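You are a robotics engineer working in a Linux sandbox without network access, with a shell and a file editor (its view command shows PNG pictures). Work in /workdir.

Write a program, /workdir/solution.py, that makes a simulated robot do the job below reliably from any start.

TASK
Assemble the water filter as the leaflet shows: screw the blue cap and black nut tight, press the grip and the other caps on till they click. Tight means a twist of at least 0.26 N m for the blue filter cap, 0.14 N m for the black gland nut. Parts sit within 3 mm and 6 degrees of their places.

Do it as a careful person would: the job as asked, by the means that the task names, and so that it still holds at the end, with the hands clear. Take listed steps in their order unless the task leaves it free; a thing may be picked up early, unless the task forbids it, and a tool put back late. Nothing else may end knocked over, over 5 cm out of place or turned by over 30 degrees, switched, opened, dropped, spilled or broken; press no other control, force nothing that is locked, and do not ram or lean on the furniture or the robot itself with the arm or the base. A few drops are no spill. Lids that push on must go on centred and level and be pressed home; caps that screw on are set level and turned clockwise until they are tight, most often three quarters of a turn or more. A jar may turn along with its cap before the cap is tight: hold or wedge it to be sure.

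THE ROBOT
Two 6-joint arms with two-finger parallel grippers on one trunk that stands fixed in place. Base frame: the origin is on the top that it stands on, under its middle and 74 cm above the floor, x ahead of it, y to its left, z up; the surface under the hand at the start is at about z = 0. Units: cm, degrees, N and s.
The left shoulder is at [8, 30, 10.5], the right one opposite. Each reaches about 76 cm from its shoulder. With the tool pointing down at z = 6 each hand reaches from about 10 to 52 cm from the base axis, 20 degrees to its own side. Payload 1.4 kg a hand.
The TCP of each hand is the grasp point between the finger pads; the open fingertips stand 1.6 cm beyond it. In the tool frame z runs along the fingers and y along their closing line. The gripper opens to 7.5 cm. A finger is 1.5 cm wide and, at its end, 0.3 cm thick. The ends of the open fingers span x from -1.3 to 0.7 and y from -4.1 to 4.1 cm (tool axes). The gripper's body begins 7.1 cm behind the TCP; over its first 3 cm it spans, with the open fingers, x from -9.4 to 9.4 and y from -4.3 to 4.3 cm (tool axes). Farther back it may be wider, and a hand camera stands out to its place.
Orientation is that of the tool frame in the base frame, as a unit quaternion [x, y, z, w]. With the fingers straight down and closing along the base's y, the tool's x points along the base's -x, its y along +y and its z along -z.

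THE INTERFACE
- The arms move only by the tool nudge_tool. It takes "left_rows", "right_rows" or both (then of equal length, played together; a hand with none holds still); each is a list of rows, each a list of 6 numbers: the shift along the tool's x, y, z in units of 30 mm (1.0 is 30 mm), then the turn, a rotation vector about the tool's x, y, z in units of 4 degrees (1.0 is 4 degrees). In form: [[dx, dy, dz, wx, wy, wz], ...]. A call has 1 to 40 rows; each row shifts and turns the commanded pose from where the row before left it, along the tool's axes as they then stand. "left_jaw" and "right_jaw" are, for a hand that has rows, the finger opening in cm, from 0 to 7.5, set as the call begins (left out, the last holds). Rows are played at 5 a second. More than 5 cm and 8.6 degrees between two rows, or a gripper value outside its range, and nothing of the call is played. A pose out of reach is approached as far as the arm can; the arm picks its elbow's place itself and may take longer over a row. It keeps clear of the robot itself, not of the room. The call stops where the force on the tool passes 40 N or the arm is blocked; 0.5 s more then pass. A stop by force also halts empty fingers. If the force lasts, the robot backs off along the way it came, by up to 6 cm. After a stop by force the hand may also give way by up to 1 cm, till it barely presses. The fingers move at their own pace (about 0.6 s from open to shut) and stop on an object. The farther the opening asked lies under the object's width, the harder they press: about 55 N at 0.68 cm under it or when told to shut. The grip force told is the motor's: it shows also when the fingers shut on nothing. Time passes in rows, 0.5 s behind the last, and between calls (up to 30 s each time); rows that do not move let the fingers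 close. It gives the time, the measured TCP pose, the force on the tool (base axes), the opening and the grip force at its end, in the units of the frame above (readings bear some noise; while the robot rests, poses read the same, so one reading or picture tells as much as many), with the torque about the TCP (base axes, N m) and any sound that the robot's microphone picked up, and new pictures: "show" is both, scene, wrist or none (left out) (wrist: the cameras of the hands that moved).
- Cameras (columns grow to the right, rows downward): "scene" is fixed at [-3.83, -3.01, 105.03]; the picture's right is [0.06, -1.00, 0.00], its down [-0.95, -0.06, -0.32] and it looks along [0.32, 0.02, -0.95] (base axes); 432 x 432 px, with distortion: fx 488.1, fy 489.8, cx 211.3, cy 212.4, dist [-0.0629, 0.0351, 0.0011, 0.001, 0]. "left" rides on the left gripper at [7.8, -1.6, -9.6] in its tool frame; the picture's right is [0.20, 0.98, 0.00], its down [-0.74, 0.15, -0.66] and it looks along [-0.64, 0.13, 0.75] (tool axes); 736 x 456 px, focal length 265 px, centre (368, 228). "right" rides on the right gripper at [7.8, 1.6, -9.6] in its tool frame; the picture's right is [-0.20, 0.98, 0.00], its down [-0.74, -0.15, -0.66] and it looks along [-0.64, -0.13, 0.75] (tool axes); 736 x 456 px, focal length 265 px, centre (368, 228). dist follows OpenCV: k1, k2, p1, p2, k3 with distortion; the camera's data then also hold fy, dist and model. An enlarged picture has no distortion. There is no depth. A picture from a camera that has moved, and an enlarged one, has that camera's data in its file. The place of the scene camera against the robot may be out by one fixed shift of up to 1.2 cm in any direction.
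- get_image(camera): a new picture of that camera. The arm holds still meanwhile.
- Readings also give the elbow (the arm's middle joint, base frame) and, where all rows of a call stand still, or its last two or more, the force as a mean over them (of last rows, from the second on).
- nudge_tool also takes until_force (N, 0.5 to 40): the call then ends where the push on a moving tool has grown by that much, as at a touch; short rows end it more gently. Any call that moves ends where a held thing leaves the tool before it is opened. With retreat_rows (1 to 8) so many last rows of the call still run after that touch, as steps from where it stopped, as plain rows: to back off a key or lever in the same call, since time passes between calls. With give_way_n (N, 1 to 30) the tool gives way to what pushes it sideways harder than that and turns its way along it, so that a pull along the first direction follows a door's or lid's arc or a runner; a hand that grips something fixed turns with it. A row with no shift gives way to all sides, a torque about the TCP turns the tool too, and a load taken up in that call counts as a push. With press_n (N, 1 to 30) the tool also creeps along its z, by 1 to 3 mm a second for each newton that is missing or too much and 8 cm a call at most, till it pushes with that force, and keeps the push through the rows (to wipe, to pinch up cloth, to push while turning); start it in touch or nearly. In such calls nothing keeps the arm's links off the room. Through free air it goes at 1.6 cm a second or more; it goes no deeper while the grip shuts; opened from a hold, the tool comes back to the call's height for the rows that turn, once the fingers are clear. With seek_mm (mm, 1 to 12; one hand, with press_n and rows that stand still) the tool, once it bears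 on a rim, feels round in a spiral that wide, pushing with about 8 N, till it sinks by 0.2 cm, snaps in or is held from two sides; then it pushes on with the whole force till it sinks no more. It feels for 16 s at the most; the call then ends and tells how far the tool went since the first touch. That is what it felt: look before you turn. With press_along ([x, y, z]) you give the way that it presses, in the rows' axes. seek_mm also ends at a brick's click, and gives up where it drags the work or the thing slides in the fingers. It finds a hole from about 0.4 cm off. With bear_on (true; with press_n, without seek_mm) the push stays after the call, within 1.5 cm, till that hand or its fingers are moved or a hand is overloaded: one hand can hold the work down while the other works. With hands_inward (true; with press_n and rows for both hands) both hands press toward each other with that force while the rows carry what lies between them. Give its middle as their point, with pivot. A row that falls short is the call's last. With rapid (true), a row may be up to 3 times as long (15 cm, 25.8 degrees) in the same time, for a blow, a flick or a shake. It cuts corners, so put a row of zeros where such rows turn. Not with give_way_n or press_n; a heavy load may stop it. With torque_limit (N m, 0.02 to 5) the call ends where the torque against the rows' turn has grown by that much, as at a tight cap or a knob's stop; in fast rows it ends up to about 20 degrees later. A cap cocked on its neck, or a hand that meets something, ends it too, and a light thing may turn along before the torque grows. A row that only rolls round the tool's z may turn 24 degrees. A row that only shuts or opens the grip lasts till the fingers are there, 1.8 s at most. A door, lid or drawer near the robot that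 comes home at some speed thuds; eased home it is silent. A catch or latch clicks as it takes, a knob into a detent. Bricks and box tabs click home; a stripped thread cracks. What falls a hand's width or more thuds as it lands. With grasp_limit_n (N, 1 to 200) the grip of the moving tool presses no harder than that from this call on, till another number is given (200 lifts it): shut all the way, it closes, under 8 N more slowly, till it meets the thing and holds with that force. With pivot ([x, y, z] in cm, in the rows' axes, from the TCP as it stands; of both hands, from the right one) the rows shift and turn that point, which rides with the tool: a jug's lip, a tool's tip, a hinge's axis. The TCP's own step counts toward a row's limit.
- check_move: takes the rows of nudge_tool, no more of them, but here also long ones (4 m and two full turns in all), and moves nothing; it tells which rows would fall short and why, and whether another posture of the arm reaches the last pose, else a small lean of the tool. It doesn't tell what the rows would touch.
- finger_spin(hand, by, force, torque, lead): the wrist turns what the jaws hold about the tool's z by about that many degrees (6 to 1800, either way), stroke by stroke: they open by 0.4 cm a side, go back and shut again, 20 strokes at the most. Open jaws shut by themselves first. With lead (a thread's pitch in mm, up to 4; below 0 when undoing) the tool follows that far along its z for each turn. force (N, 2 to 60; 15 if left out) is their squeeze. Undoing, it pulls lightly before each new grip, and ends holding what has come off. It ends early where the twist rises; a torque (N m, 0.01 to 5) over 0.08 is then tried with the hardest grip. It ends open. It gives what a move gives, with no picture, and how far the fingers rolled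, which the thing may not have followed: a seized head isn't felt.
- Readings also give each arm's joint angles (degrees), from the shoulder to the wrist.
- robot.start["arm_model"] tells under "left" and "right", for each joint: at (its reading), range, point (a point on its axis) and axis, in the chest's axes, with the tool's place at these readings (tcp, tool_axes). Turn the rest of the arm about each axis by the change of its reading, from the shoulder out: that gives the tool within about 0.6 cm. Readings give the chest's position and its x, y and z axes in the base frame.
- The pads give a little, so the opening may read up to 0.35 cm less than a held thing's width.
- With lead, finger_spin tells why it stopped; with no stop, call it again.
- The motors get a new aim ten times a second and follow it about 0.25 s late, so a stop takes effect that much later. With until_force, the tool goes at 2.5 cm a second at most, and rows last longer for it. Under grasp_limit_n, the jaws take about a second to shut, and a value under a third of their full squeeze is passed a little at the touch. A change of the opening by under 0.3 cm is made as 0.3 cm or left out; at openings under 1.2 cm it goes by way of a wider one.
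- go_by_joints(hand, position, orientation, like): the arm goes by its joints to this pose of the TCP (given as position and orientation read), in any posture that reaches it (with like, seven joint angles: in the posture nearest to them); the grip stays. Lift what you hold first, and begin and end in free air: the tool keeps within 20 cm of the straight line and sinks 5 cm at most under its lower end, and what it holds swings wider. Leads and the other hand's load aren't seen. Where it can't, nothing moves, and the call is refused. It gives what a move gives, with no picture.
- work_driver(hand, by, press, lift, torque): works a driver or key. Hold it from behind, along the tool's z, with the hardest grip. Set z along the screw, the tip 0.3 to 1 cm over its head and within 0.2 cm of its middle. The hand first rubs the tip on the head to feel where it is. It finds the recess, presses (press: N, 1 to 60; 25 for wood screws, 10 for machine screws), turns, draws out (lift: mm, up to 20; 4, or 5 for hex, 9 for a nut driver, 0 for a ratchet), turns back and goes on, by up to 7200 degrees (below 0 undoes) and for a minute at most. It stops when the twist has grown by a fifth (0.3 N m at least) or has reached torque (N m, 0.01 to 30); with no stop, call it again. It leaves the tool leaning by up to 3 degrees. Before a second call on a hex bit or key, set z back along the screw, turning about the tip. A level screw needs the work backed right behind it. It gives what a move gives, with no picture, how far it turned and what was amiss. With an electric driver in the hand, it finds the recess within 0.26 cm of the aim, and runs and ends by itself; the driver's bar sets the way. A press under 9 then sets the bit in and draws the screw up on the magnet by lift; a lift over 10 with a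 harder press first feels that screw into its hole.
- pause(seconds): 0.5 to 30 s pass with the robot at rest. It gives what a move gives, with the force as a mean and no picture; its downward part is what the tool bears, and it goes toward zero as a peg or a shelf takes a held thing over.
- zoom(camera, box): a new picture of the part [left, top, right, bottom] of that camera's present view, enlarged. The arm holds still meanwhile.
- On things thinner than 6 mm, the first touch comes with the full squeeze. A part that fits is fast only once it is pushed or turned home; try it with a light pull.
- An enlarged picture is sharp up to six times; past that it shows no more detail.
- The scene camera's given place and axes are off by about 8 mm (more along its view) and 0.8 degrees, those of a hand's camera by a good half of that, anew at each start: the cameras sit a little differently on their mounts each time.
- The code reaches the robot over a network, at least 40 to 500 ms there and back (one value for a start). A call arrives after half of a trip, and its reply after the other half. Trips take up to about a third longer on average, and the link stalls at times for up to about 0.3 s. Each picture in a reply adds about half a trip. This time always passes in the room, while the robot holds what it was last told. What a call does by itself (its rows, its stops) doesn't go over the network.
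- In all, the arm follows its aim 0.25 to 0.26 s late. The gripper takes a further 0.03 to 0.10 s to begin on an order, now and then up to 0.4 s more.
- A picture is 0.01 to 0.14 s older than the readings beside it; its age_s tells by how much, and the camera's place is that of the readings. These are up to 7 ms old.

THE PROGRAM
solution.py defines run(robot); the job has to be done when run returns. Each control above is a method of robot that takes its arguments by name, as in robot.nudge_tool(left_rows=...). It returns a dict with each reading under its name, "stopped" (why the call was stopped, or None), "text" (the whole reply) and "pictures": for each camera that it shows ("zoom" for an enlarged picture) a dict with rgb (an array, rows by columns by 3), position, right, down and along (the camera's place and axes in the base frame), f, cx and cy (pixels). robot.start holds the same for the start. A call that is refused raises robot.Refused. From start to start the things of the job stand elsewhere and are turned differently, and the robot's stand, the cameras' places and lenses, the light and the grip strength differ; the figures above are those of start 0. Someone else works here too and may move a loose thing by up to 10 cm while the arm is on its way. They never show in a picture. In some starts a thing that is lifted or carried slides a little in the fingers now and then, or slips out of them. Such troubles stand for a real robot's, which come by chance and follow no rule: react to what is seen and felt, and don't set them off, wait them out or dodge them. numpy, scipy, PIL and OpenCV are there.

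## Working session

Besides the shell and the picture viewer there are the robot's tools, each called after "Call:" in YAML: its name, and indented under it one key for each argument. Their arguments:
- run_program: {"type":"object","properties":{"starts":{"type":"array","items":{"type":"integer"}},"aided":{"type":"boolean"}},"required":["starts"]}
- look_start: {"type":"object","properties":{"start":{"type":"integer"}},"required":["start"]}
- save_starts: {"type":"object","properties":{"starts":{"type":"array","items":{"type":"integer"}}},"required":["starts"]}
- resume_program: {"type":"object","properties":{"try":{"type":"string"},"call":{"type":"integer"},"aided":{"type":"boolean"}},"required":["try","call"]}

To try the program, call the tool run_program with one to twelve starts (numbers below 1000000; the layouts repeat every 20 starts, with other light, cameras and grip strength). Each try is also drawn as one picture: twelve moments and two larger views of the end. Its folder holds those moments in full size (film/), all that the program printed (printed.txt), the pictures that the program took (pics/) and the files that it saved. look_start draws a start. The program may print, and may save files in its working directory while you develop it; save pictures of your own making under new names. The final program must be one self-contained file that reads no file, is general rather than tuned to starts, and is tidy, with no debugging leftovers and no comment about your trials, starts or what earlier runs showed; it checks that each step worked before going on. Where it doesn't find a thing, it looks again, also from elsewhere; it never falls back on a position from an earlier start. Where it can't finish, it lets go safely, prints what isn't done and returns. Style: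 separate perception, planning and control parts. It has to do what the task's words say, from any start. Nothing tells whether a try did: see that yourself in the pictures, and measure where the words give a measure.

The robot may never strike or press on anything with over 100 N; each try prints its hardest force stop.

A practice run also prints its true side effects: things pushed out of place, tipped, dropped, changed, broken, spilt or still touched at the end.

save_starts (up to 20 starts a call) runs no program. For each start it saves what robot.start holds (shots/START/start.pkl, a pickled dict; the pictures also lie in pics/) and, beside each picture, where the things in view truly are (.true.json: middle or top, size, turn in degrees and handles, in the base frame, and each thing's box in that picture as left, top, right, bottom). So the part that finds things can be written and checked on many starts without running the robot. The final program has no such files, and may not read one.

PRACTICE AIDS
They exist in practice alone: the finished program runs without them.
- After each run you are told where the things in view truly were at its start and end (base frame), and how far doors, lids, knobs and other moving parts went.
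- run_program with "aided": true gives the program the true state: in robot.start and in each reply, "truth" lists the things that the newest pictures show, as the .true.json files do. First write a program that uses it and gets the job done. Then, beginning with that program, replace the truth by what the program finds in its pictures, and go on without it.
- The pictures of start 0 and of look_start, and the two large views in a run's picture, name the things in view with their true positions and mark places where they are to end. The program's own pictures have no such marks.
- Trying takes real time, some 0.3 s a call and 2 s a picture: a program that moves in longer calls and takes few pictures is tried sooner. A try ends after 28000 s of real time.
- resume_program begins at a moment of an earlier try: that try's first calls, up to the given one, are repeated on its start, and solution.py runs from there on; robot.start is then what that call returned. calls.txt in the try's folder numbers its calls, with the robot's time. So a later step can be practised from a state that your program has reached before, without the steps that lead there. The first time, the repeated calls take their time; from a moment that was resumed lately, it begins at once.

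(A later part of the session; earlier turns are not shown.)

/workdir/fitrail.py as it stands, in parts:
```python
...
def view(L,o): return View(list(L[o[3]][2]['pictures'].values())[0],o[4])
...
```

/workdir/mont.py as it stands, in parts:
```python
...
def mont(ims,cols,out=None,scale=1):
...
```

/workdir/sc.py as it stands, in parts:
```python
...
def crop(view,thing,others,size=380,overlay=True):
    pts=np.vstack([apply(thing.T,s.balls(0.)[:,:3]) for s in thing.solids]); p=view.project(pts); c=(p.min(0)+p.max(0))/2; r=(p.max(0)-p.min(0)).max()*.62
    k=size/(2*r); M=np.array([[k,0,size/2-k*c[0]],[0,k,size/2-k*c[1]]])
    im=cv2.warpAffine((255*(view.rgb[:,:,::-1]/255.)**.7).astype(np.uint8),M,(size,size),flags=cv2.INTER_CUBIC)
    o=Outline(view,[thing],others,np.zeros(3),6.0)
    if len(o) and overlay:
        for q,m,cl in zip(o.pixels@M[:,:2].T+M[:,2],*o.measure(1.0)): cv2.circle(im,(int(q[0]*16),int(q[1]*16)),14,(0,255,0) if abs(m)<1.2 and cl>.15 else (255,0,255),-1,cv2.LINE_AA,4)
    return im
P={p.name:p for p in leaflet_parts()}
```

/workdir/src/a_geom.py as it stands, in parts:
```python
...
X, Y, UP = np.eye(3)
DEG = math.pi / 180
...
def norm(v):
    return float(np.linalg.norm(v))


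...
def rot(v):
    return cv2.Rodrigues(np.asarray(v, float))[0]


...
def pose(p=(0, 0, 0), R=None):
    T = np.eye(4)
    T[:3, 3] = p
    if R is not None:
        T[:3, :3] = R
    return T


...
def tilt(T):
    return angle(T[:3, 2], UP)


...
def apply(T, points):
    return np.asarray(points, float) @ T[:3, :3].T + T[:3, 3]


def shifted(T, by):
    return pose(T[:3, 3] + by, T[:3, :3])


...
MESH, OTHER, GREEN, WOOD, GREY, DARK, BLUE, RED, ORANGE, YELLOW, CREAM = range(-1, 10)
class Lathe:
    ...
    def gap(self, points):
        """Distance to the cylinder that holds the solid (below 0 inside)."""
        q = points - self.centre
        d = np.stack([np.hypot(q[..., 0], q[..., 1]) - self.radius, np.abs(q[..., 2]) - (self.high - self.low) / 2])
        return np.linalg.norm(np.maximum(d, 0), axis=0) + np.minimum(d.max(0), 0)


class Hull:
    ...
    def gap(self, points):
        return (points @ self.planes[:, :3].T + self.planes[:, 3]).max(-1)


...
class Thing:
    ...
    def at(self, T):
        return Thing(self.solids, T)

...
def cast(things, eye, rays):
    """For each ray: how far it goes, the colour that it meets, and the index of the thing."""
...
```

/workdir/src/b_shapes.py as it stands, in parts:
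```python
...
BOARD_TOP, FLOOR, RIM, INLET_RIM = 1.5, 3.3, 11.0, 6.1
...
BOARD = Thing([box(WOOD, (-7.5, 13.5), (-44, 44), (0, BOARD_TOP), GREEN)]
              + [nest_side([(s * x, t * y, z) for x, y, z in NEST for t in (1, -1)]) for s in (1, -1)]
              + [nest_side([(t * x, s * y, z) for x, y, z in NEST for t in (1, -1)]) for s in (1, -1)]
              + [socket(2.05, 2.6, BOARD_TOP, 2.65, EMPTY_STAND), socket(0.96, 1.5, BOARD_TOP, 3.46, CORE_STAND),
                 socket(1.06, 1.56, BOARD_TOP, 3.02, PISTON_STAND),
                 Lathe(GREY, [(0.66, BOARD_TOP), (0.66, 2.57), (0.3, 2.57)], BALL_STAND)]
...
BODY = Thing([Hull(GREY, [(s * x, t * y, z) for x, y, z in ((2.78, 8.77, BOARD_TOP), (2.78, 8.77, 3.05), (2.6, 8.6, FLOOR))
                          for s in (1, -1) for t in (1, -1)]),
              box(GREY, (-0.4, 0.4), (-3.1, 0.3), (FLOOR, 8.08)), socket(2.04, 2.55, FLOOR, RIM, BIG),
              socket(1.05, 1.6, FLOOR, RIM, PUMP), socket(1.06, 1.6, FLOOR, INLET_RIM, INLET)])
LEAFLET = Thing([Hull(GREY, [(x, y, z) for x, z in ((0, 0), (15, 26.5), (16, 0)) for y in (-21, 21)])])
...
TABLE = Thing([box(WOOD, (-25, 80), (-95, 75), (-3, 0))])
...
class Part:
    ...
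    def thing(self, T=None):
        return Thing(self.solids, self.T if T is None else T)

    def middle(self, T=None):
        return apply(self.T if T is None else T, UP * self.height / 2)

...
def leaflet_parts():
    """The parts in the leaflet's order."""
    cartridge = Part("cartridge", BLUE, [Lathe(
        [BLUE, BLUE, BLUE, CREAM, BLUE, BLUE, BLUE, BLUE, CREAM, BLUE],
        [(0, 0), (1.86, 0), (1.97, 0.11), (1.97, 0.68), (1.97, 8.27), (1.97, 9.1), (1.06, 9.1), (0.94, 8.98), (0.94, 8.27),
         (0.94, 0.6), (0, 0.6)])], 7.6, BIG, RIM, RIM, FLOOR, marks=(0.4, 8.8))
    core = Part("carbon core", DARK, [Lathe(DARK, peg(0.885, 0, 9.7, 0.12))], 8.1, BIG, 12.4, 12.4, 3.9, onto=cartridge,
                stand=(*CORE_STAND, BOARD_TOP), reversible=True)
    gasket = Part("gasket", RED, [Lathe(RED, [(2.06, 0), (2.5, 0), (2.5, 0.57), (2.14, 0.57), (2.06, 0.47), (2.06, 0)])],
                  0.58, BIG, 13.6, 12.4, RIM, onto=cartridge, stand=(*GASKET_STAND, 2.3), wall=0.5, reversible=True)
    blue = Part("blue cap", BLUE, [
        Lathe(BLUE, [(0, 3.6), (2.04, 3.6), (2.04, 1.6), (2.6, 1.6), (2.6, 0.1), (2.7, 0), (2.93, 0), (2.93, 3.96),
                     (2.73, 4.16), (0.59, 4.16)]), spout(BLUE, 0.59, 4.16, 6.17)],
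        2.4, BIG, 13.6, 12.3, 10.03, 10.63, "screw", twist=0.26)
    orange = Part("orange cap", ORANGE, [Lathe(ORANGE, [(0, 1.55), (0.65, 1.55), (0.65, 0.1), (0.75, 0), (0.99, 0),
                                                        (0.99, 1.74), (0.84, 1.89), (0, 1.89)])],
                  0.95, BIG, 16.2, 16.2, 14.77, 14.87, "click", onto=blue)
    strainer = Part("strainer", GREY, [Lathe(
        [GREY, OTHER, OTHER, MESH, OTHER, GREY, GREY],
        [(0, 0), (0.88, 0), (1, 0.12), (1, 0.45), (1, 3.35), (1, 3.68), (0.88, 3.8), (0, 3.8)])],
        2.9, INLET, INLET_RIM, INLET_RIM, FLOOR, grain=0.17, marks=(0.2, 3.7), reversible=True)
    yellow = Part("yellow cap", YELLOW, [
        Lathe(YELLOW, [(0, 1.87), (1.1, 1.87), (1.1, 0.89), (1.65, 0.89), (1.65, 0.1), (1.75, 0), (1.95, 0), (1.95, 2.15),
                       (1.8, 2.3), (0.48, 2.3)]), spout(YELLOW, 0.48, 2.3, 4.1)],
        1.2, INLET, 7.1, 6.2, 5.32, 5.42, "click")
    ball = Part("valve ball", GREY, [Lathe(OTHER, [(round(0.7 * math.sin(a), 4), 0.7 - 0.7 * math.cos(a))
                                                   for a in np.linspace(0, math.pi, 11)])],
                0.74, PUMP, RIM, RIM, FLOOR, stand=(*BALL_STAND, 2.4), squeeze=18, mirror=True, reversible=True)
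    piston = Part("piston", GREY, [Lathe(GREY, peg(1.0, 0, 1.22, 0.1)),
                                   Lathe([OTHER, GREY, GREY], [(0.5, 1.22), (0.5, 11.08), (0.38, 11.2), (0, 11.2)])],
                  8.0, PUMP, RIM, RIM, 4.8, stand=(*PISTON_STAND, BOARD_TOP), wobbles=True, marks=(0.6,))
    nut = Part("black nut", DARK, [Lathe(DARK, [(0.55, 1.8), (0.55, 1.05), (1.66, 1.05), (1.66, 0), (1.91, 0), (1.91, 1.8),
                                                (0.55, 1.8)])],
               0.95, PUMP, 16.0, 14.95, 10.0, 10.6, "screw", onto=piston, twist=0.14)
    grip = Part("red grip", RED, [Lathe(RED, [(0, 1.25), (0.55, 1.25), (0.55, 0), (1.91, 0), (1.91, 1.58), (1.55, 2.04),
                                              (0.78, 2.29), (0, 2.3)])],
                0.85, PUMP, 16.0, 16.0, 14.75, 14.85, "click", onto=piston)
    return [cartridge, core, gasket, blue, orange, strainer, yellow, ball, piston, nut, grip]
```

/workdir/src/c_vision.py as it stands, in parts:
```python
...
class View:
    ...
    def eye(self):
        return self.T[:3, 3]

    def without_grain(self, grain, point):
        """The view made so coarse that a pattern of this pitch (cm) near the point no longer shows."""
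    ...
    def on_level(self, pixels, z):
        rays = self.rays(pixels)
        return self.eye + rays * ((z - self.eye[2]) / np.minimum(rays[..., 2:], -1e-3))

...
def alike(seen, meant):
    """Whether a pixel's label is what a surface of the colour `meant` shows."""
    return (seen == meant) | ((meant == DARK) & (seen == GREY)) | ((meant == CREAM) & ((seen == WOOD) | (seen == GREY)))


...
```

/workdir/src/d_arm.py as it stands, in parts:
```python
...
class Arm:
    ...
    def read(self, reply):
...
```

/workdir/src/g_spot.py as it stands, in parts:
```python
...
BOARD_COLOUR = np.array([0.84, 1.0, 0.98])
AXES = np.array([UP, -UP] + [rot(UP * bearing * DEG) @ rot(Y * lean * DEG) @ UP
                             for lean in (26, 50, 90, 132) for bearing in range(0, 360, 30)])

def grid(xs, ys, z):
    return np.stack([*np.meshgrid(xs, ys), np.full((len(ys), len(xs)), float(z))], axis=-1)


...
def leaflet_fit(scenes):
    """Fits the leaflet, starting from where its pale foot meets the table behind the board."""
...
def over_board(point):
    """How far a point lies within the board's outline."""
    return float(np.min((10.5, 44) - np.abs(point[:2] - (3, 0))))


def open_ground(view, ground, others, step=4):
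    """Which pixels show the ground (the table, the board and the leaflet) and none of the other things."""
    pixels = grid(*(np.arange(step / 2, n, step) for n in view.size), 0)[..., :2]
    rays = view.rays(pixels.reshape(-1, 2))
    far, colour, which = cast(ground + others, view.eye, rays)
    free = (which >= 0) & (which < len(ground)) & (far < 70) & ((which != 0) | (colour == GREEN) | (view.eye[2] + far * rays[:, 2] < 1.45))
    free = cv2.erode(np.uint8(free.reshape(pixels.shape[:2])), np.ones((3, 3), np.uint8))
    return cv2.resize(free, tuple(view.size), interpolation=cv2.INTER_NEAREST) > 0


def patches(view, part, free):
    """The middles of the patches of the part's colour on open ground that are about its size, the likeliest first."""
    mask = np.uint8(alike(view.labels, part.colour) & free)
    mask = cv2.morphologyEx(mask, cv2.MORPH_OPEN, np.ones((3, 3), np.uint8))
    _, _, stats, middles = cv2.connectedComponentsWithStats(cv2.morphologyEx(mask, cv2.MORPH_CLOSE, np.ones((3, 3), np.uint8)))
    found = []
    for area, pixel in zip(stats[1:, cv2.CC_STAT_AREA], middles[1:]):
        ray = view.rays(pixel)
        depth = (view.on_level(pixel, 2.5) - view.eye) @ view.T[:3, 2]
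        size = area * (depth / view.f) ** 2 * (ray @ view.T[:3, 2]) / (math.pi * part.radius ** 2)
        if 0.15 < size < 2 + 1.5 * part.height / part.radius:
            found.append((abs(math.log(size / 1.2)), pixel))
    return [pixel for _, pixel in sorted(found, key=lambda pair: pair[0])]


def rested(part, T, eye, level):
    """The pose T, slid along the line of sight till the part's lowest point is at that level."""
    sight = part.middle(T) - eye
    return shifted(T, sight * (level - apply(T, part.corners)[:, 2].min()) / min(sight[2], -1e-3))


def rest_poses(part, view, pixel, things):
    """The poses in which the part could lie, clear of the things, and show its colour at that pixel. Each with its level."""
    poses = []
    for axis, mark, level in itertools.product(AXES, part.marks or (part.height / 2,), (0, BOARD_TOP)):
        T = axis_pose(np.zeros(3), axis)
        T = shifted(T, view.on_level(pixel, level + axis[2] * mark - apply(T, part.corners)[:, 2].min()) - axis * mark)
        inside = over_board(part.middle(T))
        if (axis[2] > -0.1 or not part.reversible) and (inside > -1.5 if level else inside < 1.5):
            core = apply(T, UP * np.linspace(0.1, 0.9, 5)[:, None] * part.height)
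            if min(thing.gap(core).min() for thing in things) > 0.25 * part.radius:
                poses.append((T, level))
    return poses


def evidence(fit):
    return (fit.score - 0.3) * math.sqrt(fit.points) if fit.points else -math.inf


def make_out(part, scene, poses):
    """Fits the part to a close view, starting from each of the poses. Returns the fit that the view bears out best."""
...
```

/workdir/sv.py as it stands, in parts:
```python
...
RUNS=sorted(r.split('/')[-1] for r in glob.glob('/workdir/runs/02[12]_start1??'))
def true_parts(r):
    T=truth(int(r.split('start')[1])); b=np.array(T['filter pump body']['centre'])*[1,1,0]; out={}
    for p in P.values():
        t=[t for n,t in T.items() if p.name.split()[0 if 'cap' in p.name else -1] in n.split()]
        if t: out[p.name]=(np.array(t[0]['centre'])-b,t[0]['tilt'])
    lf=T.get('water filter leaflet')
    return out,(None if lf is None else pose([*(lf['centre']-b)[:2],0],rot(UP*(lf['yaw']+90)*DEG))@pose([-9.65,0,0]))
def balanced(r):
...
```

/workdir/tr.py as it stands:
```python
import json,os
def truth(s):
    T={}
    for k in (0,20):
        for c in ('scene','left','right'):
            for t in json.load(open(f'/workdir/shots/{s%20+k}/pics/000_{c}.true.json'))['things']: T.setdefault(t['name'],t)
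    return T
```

View /workdir/v/a.png

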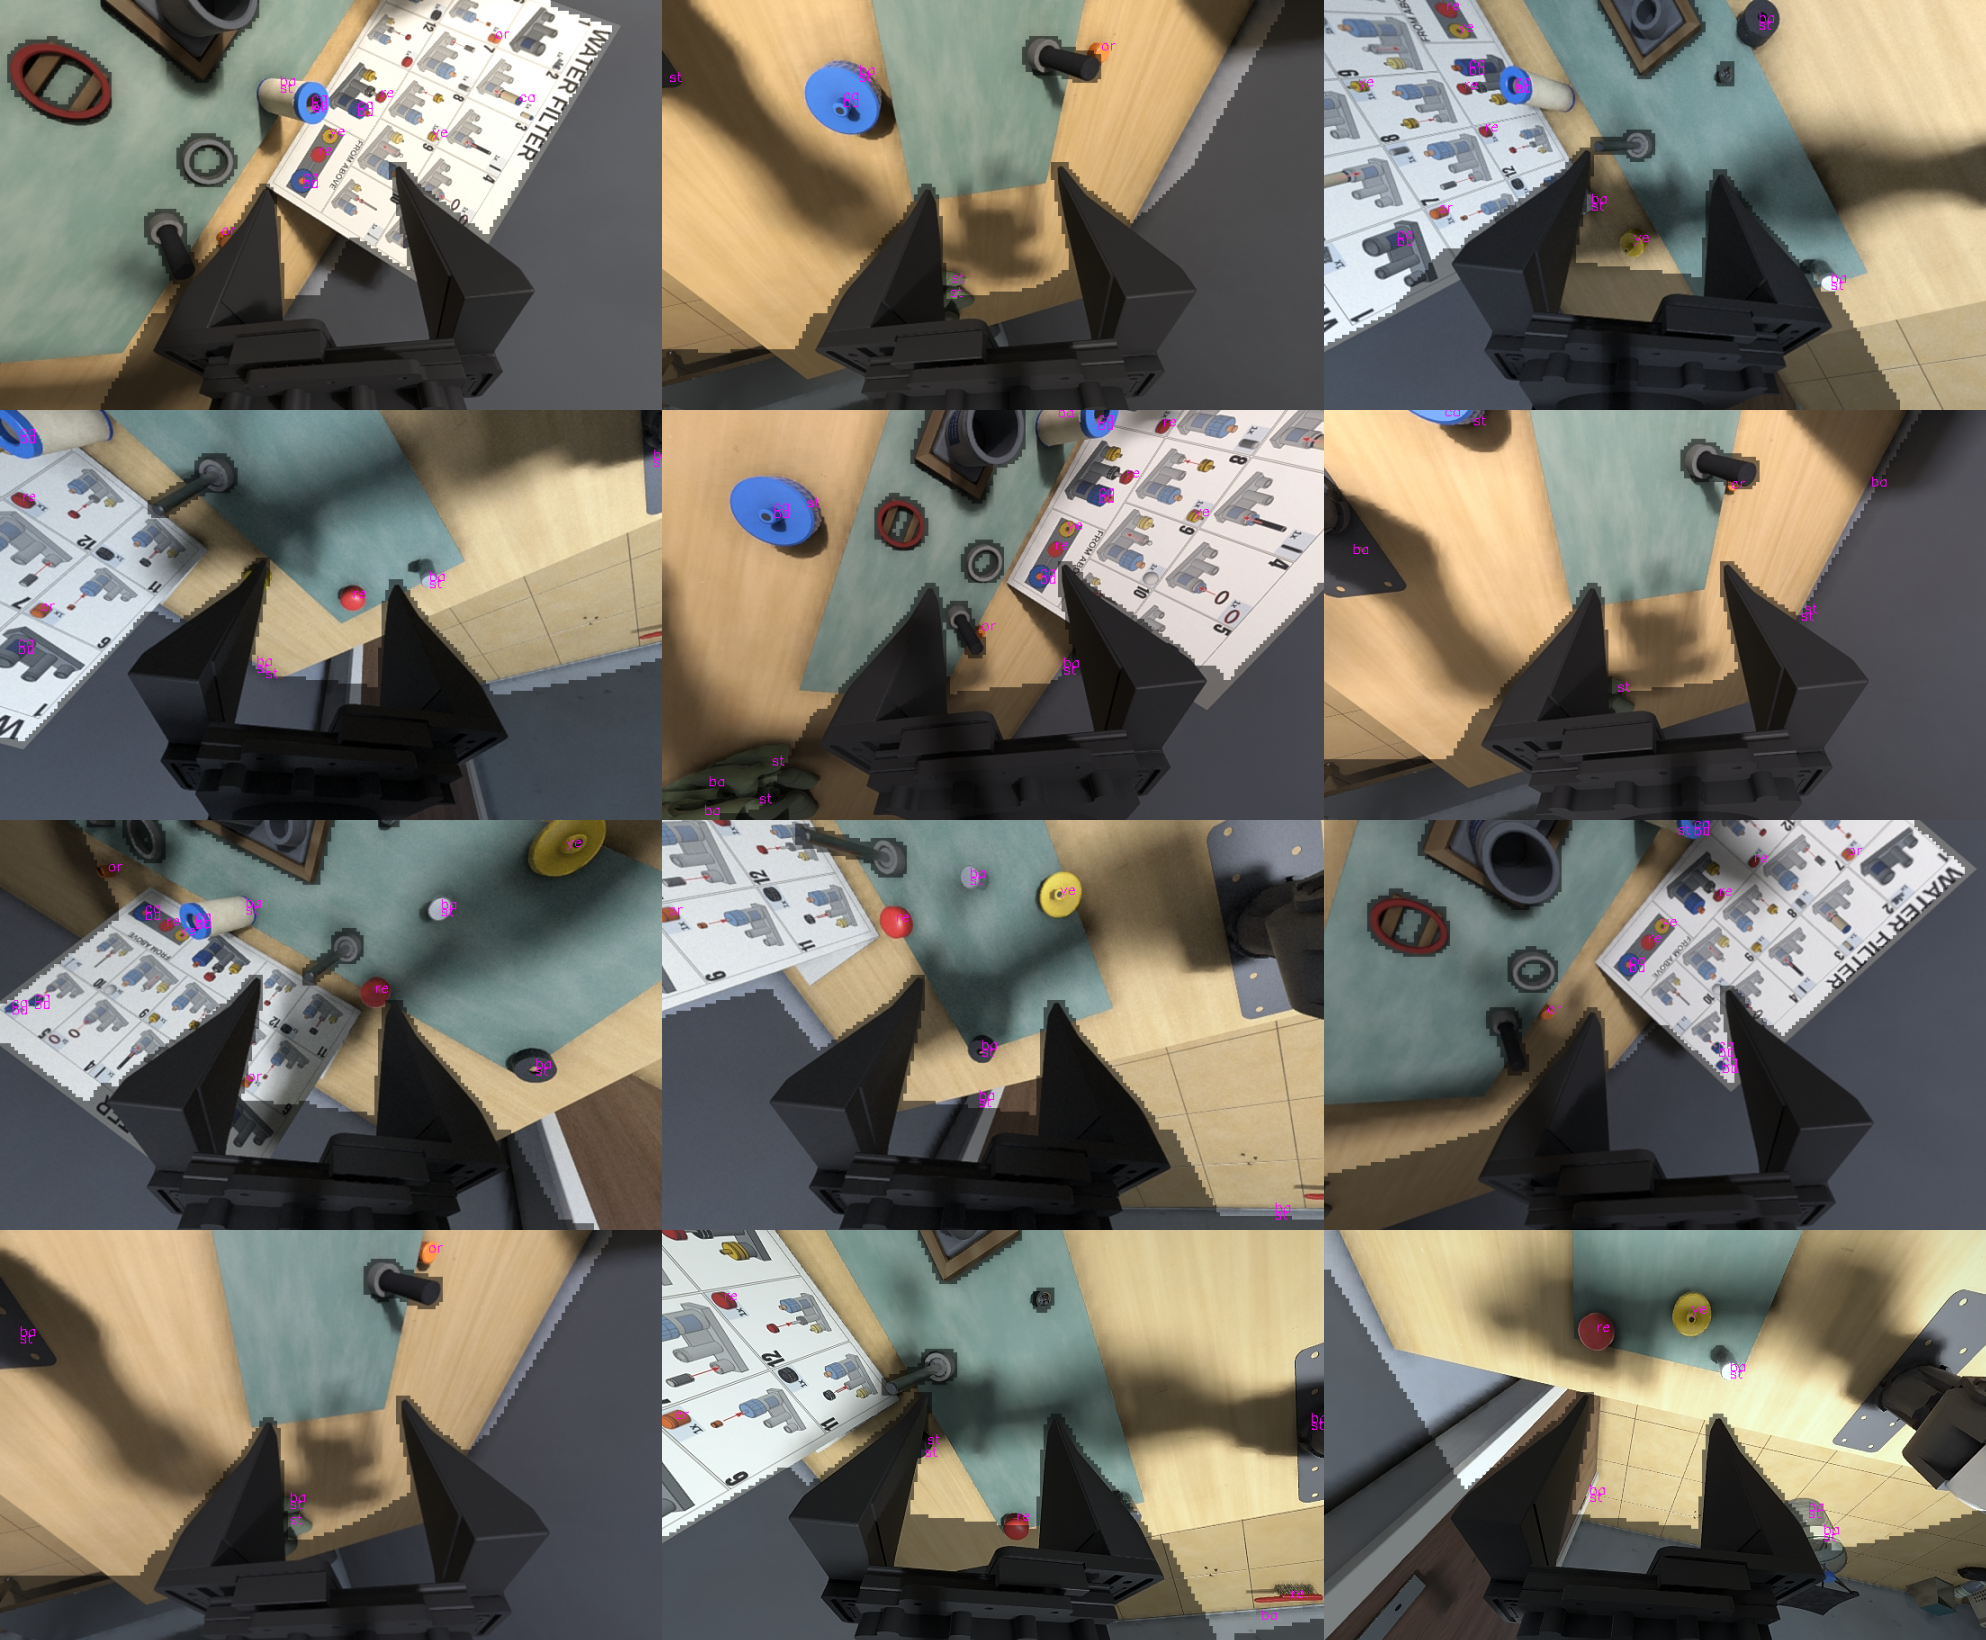

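```bash
cd /workdir && python - <<'E'
s=open('src/g_spot.py').read()
a=s.index('def open_ground');b=s.index('def rested')
s=s[:a]+'''def open_ground(view, ground, others, step=4):
    """For each pixel, the height at which it shows the ground (board, table or leaflet); nan where other things show."""
    pixels = grid(*(np.arange(step / 2, n, step) for n in view.size), 0)[..., :2]
    rays = view.rays(pixels.reshape(-1, 2))
    far, colour, which = cast(ground + others, view.eye, rays)
    height = view.eye[2] + np.minimum(far, 99) * rays[:, 2]
    free = (which >= 0) & (which < len(ground)) & (far < 65) & ((which > 0) | (height < BOARD_TOP + 0.01))
    return cv2.resize(np.where(free, height, np.nan).reshape(pixels.shape[:2]), tuple(view.size), interpolation=cv2.INTER_NEAREST)


def patches(view, part, ground):
    """The middles of free-standing patches of the part's colour that are about its size, the likeliest first."""
    small, free = np.ones((3, 3), np.uint8), ground < BOARD_TOP + part.height + 1
    mask = cv2.morphologyEx(np.uint8(alike(view.labels, part.colour) & free), cv2.MORPH_OPEN, small)
    count, index, stats, middles = cv2.connectedComponentsWithStats(cv2.morphologyEx(mask, cv2.MORPH_CLOSE, small))
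    rims = np.where(index > 0, 0, cv2.dilate(np.uint16(index), small, iterations=2))
    free[:2] = free[-2:] = free[:, :2] = free[:, -2:] = False
    cut = np.bincount(rims[~free], minlength=count) / np.maximum(np.bincount(rims.ravel(), minlength=count), 1)
    found = []
    for area, pixel, share in zip(stats[1:, cv2.CC_STAT_AREA], middles[1:], cut[1:]):
        depth = (view.on_level(pixel, 2.5) - view.eye) @ view.T[:3, 2]
        size = area * (depth / view.f) ** 2 * (view.rays(pixel) @ view.T[:3, 2]) / (math.pi * part.radius ** 2)
        if share < (0.2 if part.colour in (GREY, DARK) else 0.4) and 0.2 < size < 1.5 + 1.2 * part.height / part.radius:
            found.append((abs(math.log(size / 1.2)) + 2 * share, pixel))
    return [pixel for _, pixel in sorted(found, key=lambda pair: pair[0])]


'''+s[b:]
a=s.index('def rest_poses');b=s.index('def evidence')
s=s[:a]+'''def rest_poses(part, view, pixel, things):
    """The poses in which the part could lie, clear of the things, and show its colour at that pixel. Each with its level."""
    poses = []
    for T, mark, level in itertools.product(ATTITUDES, part.marks or (part.height / 2,), (0, BOARD_TOP)):
        axis = T[:3, 2]
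        T = shifted(T, view.on_level(pixel, level + axis[2] * mark - (part.corners @ T[2, :3]).min()) - axis * mark)
        inside = over_board(part.middle(T))
        if (axis[2] > -0.1 or not part.reversible) and (inside > -1.5 if level else -24 < inside < 1.5):
            poses.append((T, level))
    cores = np.array([apply(T, UP * np.linspace(0.1, 0.9, 5)[:, None] * part.height) for T, _ in poses]).reshape(-1, 5, 3)
    room = np.min([thing.gap(cores) for thing in things], axis=(0, 2))
    return [each for each, gap in zip(poses, room) if gap > 0.25 * part.radius]


'''+s[b:]
s=s.replace('''AXES = np.array([UP, -UP] + [rot(UP * bearing * DEG) @ rot(Y * lean * DEG) @ UP
                             for lean in (26, 50, 90, 132) for bearing in range(0, 360, 30)])''','''ATTITUDES = [pose(R=rot(UP * bearing * DEG) @ rot(Y * lean * DEG))
             for lean in (0, 26, 50, 90, 132, 180) for bearing in range(0, 360, 30 if lean % 180 else 360)]''')
open('src/g_spot.py','w').write(s)
E
cat > t18.py <<'E'
from sv import *
import sys
LOOSE=['cartridge','blue cap','orange cap','strainer','yellow cap','black nut','red grip']
stands=[p.thing() for p in P.values() if p.stand]
k=int(sys.argv[1]); ims=[]
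for r in RUNS[k::2]:
    TP,lf=true_parts(r); A=balanced(r); S=[s for s in A if s[0]=='survey']
    lf=leaflet_fit([(s[2],s[3]+[BOARD,BODY]) for s in S[:4]]).T
    ground=[BOARD,TABLE.at(S[0][1]),LEAFLET.at(lf)]; known=ground+[BODY]+stands
    for tag,base,v,o,side,balls in A:
        if tag=='survey' or tag not in TP: continue
        p=P[tag]; c,tl=TP[tag]; t=time.time()
        w=v.without_grain(.25,c); G=open_ground(w,ground,[BODY]+stands+o)
        px=[q for q in patches(w,p,G) if norm(np.cross(c-w.eye,w.rays(q)))<math.hypot(p.radius,p.height/2)]
        if not px: print(r[-3:],tag,'NOPATCH'); continue
        poses=rest_poses(p,w,px[0],known)
        if not poses: print(r[-3:],tag,'NOPOSE'); continue
        fit,level=make_out(p,(v,known+o),poses); e=p.middle(fit.T)-c; tt=tilt(fit.T)/DEG
        bad=norm(e)>.7 or abs(tt-tl)>7
        print(r[-3:],f'{tag:11s}',len(poses),'err',e,'tilt',round(tt),round(tl),'sup',round(fit.support,2),'sc',round(fit.score,2),fit.points,f'{time.time()-t:.1f}s','BAD'*bad)
        if bad:
            im=crop(v,p.thing(fit.T),known+o,300); cv2.putText(im,f'{r[-3:]} {tag} {tt:.0f}/{tl}',(3,15),0,.5,(0,0,255),1); ims.append(im)
if ims: mont(ims,6,f'v/{"ab"[k]}.png')
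E
export OMP_NUM_THREADS=1 OPENBLAS_NUM_THREADS=1; (python t18.py 0 > /tmp/a.txt &  python t18.py 1 > /tmp/b.txt; wait); cat /tmp/a.txt /tmp/b.txt | sort -k2,2
```

```text
100 black nut   48 err [-0.07 -0.04  0.72] tilt 27 0 sup 0.61 sc 0.99 178 0.7s BAD
102 black nut   48 err [-0.05  0.26  0.78] tilt 28 0 sup 0.59 sc 1.09 176 0.8s BAD
103 black nut   48 err [-0.07 -0.02  0.62] tilt 22 0 sup 0.71 sc 1.09 178 0.7s BAD
106 black nut   48 err [-0.06 -0.02  0.03] tilt 30 30 sup 0.76 sc 1.04 196 0.7s 
106 black nut   98 err [-0.06 -0.02  0.04] tilt 30 30 sup 0.73 sc 1.0 182 1.0s 
107 black nut   48 err [-0.15  0.32  0.23] tilt 7 0 sup 0.79 sc 1.44 179 0.7s 
107 black nut   48 err [-0.22  0.17  0.53] tilt 20 0 sup 0.64 sc 1.1 184 0.7s BAD
110 black nut   48 err [0.02 0.07 0.02] tilt 1 0 sup 0.79 sc 1.02 193 0.9s 
110 black nut   48 err [0.04 0.09 0.02] tilt 0 0 sup 0.79 sc 1.04 191 0.8s 
111 black nut   48 err [-0.03  0.05  0.02] tilt 0 0 sup 0.77 sc 1.04 176 0.7s 
111 black nut   48 err [-0.32 -0.04  0.03] tilt 1 0 sup 0.87 sc 1.03 193 0.7s 
116 black nut   96 err [0.03 0.01 0.02] tilt 30 30 sup 0.83 sc 1.04 194 1.0s 
116 black nut   96 err [0.03 0.02 0.03] tilt 30 30 sup 0.78 sc 1.03 196 1.0s 
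117 black nut   48 err [0.02 0.11 0.64] tilt 23 0 sup 0.67 sc 1.05 176 0.8s BAD
117 black nut   48 err [0.09 0.07 0.54] tilt 18 0 sup 0.67 sc 1.17 178 0.7s BAD
100 blue cap    48 err [-0.03 -0.01  0.01] tilt 0 0 sup 0.84 sc 0.95 243 1.0s 
102 blue cap    48 err [-0.02 -0.08  0.  ] tilt 0 0 sup 0.87 sc 1.04 248 1.1s 
103 blue cap    42 err [0.08 0.08 0.06] tilt 21 21 sup 0.89 sc 0.99 254 0.9s 
103 blue cap    45 err [-0.05  0.02  0.06] tilt 22 21 sup 0.91 sc 1.08 256 1.0s 
104 blue cap    48 err [-0.02 -0.    0.02] tilt 1 0 sup 0.87 sc 1.04 250 0.9s 
104 blue cap    48 err [-0.07 -0.07  0.01] tilt 0 0 sup 0.85 sc 1.05 246 1.0s 
106 blue cap    48 err [-0.03  0.01  0.  ] tilt 0 0 sup 0.92 sc 1.09 242 0.9s 
107 blue cap    48 err [-0.03 -0.04  0.01] tilt 1 0 sup 0.98 sc 1.28 233 1.0s 
107 blue cap    48 err [-0.07 -0.09  0.01] tilt 0 0 sup 0.87 sc 1.0 249 1.0s 
110 blue cap    48 err [-0.13  0.01  0.04] tilt 18 18 sup 0.84 sc 1.01 192 1.1s 
110 blue cap    48 err [-0.13  0.04  0.06] tilt 18 18 sup 0.8 sc 0.98 225 1.1s 
115 blue cap    48 err [-0.04  0.07  0.06] tilt 141 140 sup 0.78 sc 0.85 315 1.5s 
116 blue cap    72 err [-0.04 -0.03  0.03] tilt 1 0 sup 0.93 sc 1.06 162 1.3s 
117 blue cap    45 err [-0.12 -0.04  0.05] tilt 25 24 sup 0.86 sc 1.06 257 1.0s 
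100 cartridge   72 err [-0.01 -0.02 -0.06] tilt 0 0 sup 0.94 sc 1.2 183 1.0s 
102 cartridge   56 err [ 0.01 -0.01 -0.05] tilt 0 0 sup 0.94 sc 1.17 208 1.3s 
103 cartridge   19 err [ 0.01 -0.06  0.07] tilt 51 51 sup 0.92 sc 1.26 192 0.7s 
103 cartridge   21 err [-0.09  0.03  0.34] tilt 44 51 sup 0.81 sc 1.26 202 0.7s 
104 cartridge   118 err [-0.   -0.   -0.06] tilt 0 0 sup 0.92 sc 1.4 244 1.3s 
104 cartridge   90 err [ 0.06 -1.11 -0.02] tilt 1 0 sup 0.76 sc 1.09 248 1.2s BAD
106 cartridge   61 err [ 0.02 -0.02 -0.05] tilt 0 0 sup 0.94 sc 1.29 208 0.8s 
106 cartridge   70 err [ 0.05 -0.01 -0.04] tilt 0 0 sup 0.94 sc 1.32 210 1.0s 
107 cartridge   108 err [ 0.04  0.01 -0.04] tilt 0 0 sup 0.93 sc 1.51 216 1.2s 
110 cartridge   61 err [-0.02 -0.04 -0.04] tilt 0 0 sup 0.94 sc 1.38 210 0.9s 
110 cartridge   87 err [-0.04  0.05 -0.03] tilt 1 0 sup 0.95 sc 1.45 210 1.0s 
111 cartridge   126 err [ 0.01  0.   -0.05] tilt 0 0 sup 0.96 sc 1.47 245 1.3s 
115 cartridge   109 err [-0.04 -0.04 -0.05] tilt 0 0 sup 0.89 sc 1.35 220 1.9s 
115 cartridge   112 err [ 0.03 -0.06 -0.05] tilt 0 0 sup 0.94 sc 1.5 256 1.4s 
116 cartridge   99 err [ 0.01 -0.01 -0.05] tilt 0 0 sup 0.95 sc 1.42 199 1.3s 
116 cartridge NOPATCH
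117 cartridge   17 err [-0.19 -0.18  0.06] tilt 43 43 sup 0.84 sc 1.28 193 0.6s 
117 cartridge NOPATCH
100 orange cap  48 err [ 0.03 -0.03 -0.05] tilt 1 0 sup 0.93 sc 1.28 150 0.7s 
102 orange cap  48 err [-0.03 -0.03 -0.06] tilt 0 0 sup 0.93 sc 1.04 171 0.7s 
103 orange cap  48 err [ 0.02 -0.06 -0.05] tilt 0 0 sup 0.96 sc 1.3 158 0.7s 
104 orange cap  48 err [ 0.02  0.03 -0.05] tilt 1 0 sup 0.93 sc 1.27 148 0.7s 
104 orange cap  48 err [ 0.02 -0.02 -0.05] tilt 1 0 sup 0.98 sc 1.36 82 0.7s 
106 orange cap  98 err [ 0.06 -0.02  0.02] tilt 88 90 sup 0.89 sc 1.23 112 1.2s 
106 orange cap  98 err [-0.01  0.01 -0.  ] tilt 90 90 sup 0.78 sc 1.32 136 1.0s 
107 orange cap  98 err [ 0.11 -0.07  0.29] tilt 27 0 sup 0.84 sc 1.36 111 0.9s BAD
107 orange cap  98 err [ 0.23 -0.14 -0.  ] tilt 90 0 sup 0.62 sc 1.3 90 0.9s BAD
110 orange cap  48 err [ 0.13 -0.09 -0.05] tilt 0 180 sup 0.85 sc 1.29 131 1.1s BAD
110 orange cap  48 err [ 0.15 -0.06 -0.05] tilt 1 180 sup 0.86 sc 1.25 162 0.7s BAD
111 orange cap  98 err [ 0.03  0.02 -0.05] tilt 0 0 sup 0.96 sc 1.15 156 1.0s 
111 orange cap  98 err [-0.96  1.32  1.84] tilt 57 0 sup 0.63 sc 1.12 147 1.1s BAD
115 orange cap  48 err [ 0.07 -0.1  -0.05] tilt 1 0 sup 0.96 sc 1.2 163 0.7s 
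115 orange cap  48 err [-0.   -0.02 -0.06] tilt 0 0 sup 0.95 sc 1.25 182 0.7s 
116 orange cap  48 err [ 0.01 -0.06 -0.05] tilt 1 0 sup 0.98 sc 1.18 161 0.8s 
116 orange cap  48 err [-0.02 -0.08 -0.05] tilt 0 0 sup 0.97 sc 1.17 171 1.1s 
117 orange cap  98 err [-0.03 -0.04 -0.06] tilt 0 0 sup 1.0 sc 1.13 148 0.9s 
100 red grip    82 err [ 0.   -0.02  0.05] tilt 36 36 sup 0.91 sc 1.4 170 0.8s 
100 red grip    86 err [0.03 0.01 0.04] tilt 36 36 sup 0.82 sc 1.22 156 0.8s 
102 red grip    48 err [-0.01  0.1  -0.11] tilt 23 28 sup 0.94 sc 1.68 125 0.7s 
102 red grip    98 err [-0.16  0.28  0.01] tilt 29 28 sup 0.83 sc 1.23 153 1.3s 
103 red grip    48 err [-0.06 -0.75  0.85] tilt 35 0 sup 0.71 sc 1.31 129 0.7s BAD
104 red grip    48 err [ 0.15  0.06 -0.04] tilt 0 0 sup 0.91 sc 1.47 157 0.7s 
104 red grip    48 err [-0.81 -1.65  0.8 ] tilt 35 0 sup 0.61 sc 1.26 132 0.6s BAD
106 red grip    48 err [ 0.1   0.51 -0.04] tilt 1 0 sup 0.88 sc 1.44 147 0.6s 
106 red grip    48 err [-0.67 -0.71  0.85] tilt 39 0 sup 0.65 sc 1.41 138 0.7s BAD
107 red grip    48 err [-0.16  0.22  0.33] tilt 12 0 sup 0.84 sc 1.72 125 0.6s BAD
107 red grip    48 err [-0.42  0.12  0.68] tilt 26 0 sup 0.67 sc 1.42 126 0.6s BAD
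110 red grip    48 err [-0.46  0.32  0.62] tilt 23 0 sup 0.79 sc 1.46 126 0.8s BAD
110 red grip    48 err [-0.59  0.05  0.65] tilt 25 0 sup 0.88 sc 1.63 130 0.7s BAD
111 red grip    48 err [-0.73 -0.22  0.82] tilt 35 0 sup 0.79 sc 1.61 117 0.7s BAD
111 red grip    48 err [-1.2   0.09  0.96] tilt 45 0 sup 0.78 sc 1.6 129 0.7s BAD
115 red grip    48 err [-0.69 -0.97  0.94] tilt 43 0 sup 0.72 sc 1.48 88 0.6s BAD
115 red grip    48 err [-1.23 -0.34  0.74] tilt 29 0 sup 0.81 sc 1.73 128 0.6s BAD
116 red grip    86 err [ 0.12  0.06 -0.11] tilt 27 37 sup 0.57 sc 1.13 125 0.8s BAD
116 red grip    86 err [-0.14  0.06  0.06] tilt 37 37 sup 0.89 sc 1.18 154 1.3s 
117 red grip    48 err [-0.09  0.04  0.44] tilt 16 0 sup 0.78 sc 1.8 127 0.6s BAD
117 red grip    48 err [0.1  0.03 0.02] tilt 2 0 sup 0.92 sc 1.56 144 0.7s 
100 strainer    74 err [-0.79 -0.2   0.22] tilt 26 0 sup 0.88 sc 1.62 67 0.9s BAD
102 strainer    113 err [ 2.25 -0.38 -1.29] tilt 33 0 sup 0.67 sc 1.25 58 1.2s BAD
103 strainer    74 err [-0.09 -0.54  0.18] tilt 22 0 sup 0.76 sc 1.54 65 0.7s BAD
104 strainer    74 err [ 0.46 -0.65  0.22] tilt 28 0 sup 0.84 sc 1.46 67 0.7s BAD
104 strainer    74 err [0.73 0.34 0.19] tilt 28 0 sup 0.76 sc 1.43 51 0.7s BAD
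106 strainer    104 err [-0.1   0.9   0.23] tilt 35 0 sup 0.81 sc 1.37 70 0.9s BAD
106 strainer    108 err [-0.18  1.29  0.22] tilt 32 0 sup 0.78 sc 1.44 71 0.9s BAD
107 strainer    111 err [0.18 0.64 0.19] tilt 17 0 sup 0.91 sc 1.64 71 0.9s BAD
110 strainer    74 err [ 0.42 -0.31  0.17] tilt 23 0 sup 0.7 sc 1.41 50 0.7s BAD
110 strainer    74 err [0.15 0.08 0.06] tilt 7 0 sup 0.85 sc 1.61 65 0.7s 
111 strainer    72 err [ 0.4  -0.54  0.24] tilt 26 0 sup 0.89 sc 1.62 67 0.7s BAD
115 strainer    124 err [-2.25  1.62 -1.28] tilt 35 0 sup 0.81 sc 1.43 69 1.0s BAD
115 strainer NOPATCH
116 strainer    74 err [0.2  0.39 0.2 ] tilt 17 0 sup 0.97 sc 1.64 65 0.9s BAD
116 strainer NOPATCH
117 strainer    74 err [ 1.05 -0.46  0.28] tilt 35 0 sup 0.68 sc 1.41 69 1.0s BAD
117 strainer    74 err [0.42 0.04 0.19] tilt 19 0 sup 0.73 sc 1.48 69 0.7s BAD
100 yellow cap  48 err [-0.02 -0.05 -0.03] tilt 0 0 sup 0.93 sc 1.09 258 1.1s 
102 yellow cap  48 err [ 0.03  0.21 -0.02] tilt 1 0 sup 0.9 sc 1.09 258 1.2s 
103 yellow cap  86 err [0.03 0.15 0.03] tilt 28 28 sup 0.97 sc 1.22 231 1.4s 
103 yellow cap  89 err [ 0.08 -0.1   0.02] tilt 28 28 sup 0.89 sc 1.14 252 1.3s 
104 yellow cap  48 err [ 0.02 -0.02 -0.01] tilt 1 0 sup 0.9 sc 1.02 259 0.9s 
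104 yellow cap  48 err [-0.16 -0.94 -0.05] tilt 1 0 sup 0.92 sc 1.02 256 0.9s BAD
106 yellow cap  48 err [ 0.05  0.05 -0.03] tilt 1 0 sup 0.9 sc 1.07 259 1.0s 
106 yellow cap  48 err [ 0.26  0.48 -0.02] tilt 1 0 sup 0.89 sc 1.07 259 0.9s 
107 yellow cap  48 err [-0.14  0.25  0.07] tilt 128 128 sup 0.87 sc 0.95 323 0.9s 
110 yellow cap  48 err [-0.01 -0.   -0.04] tilt 0 0 sup 0.79 sc 0.99 213 1.1s 
110 yellow cap  48 err [-0.03  0.05 -0.04] tilt 0 0 sup 0.92 sc 1.12 200 1.1s 
111 yellow cap  48 err [-0.03 -0.08  0.08] tilt 128 128 sup 0.96 sc 0.96 329 0.9s 
111 yellow cap  48 err [-0.29 -0.03  0.06] tilt 128 128 sup 0.92 sc 0.95 327 1.0s 
115 yellow cap  48 err [-1.02  0.17 -0.03] tilt 0 0 sup 0.97 sc 1.11 256 1.0s BAD
115 yellow cap  48 err [-1.27 -0.13 -0.03] tilt 0 0 sup 0.87 sc 1.09 250 1.4s BAD
116 yellow cap  81 err [-0.21 -0.07 -0.04] tilt 0 0 sup 0.88 sc 1.01 211 1.9s 
116 yellow cap  97 err [ 0.03  0.01 -0.03] tilt 1 0 sup 0.91 sc 0.96 165 1.4s 
117 yellow cap  48 err [ 0.04  0.05 -0.04] tilt 0 0 sup 0.88 sc 0.99 256 1.0s 
117 yellow cap NOPATCH
```

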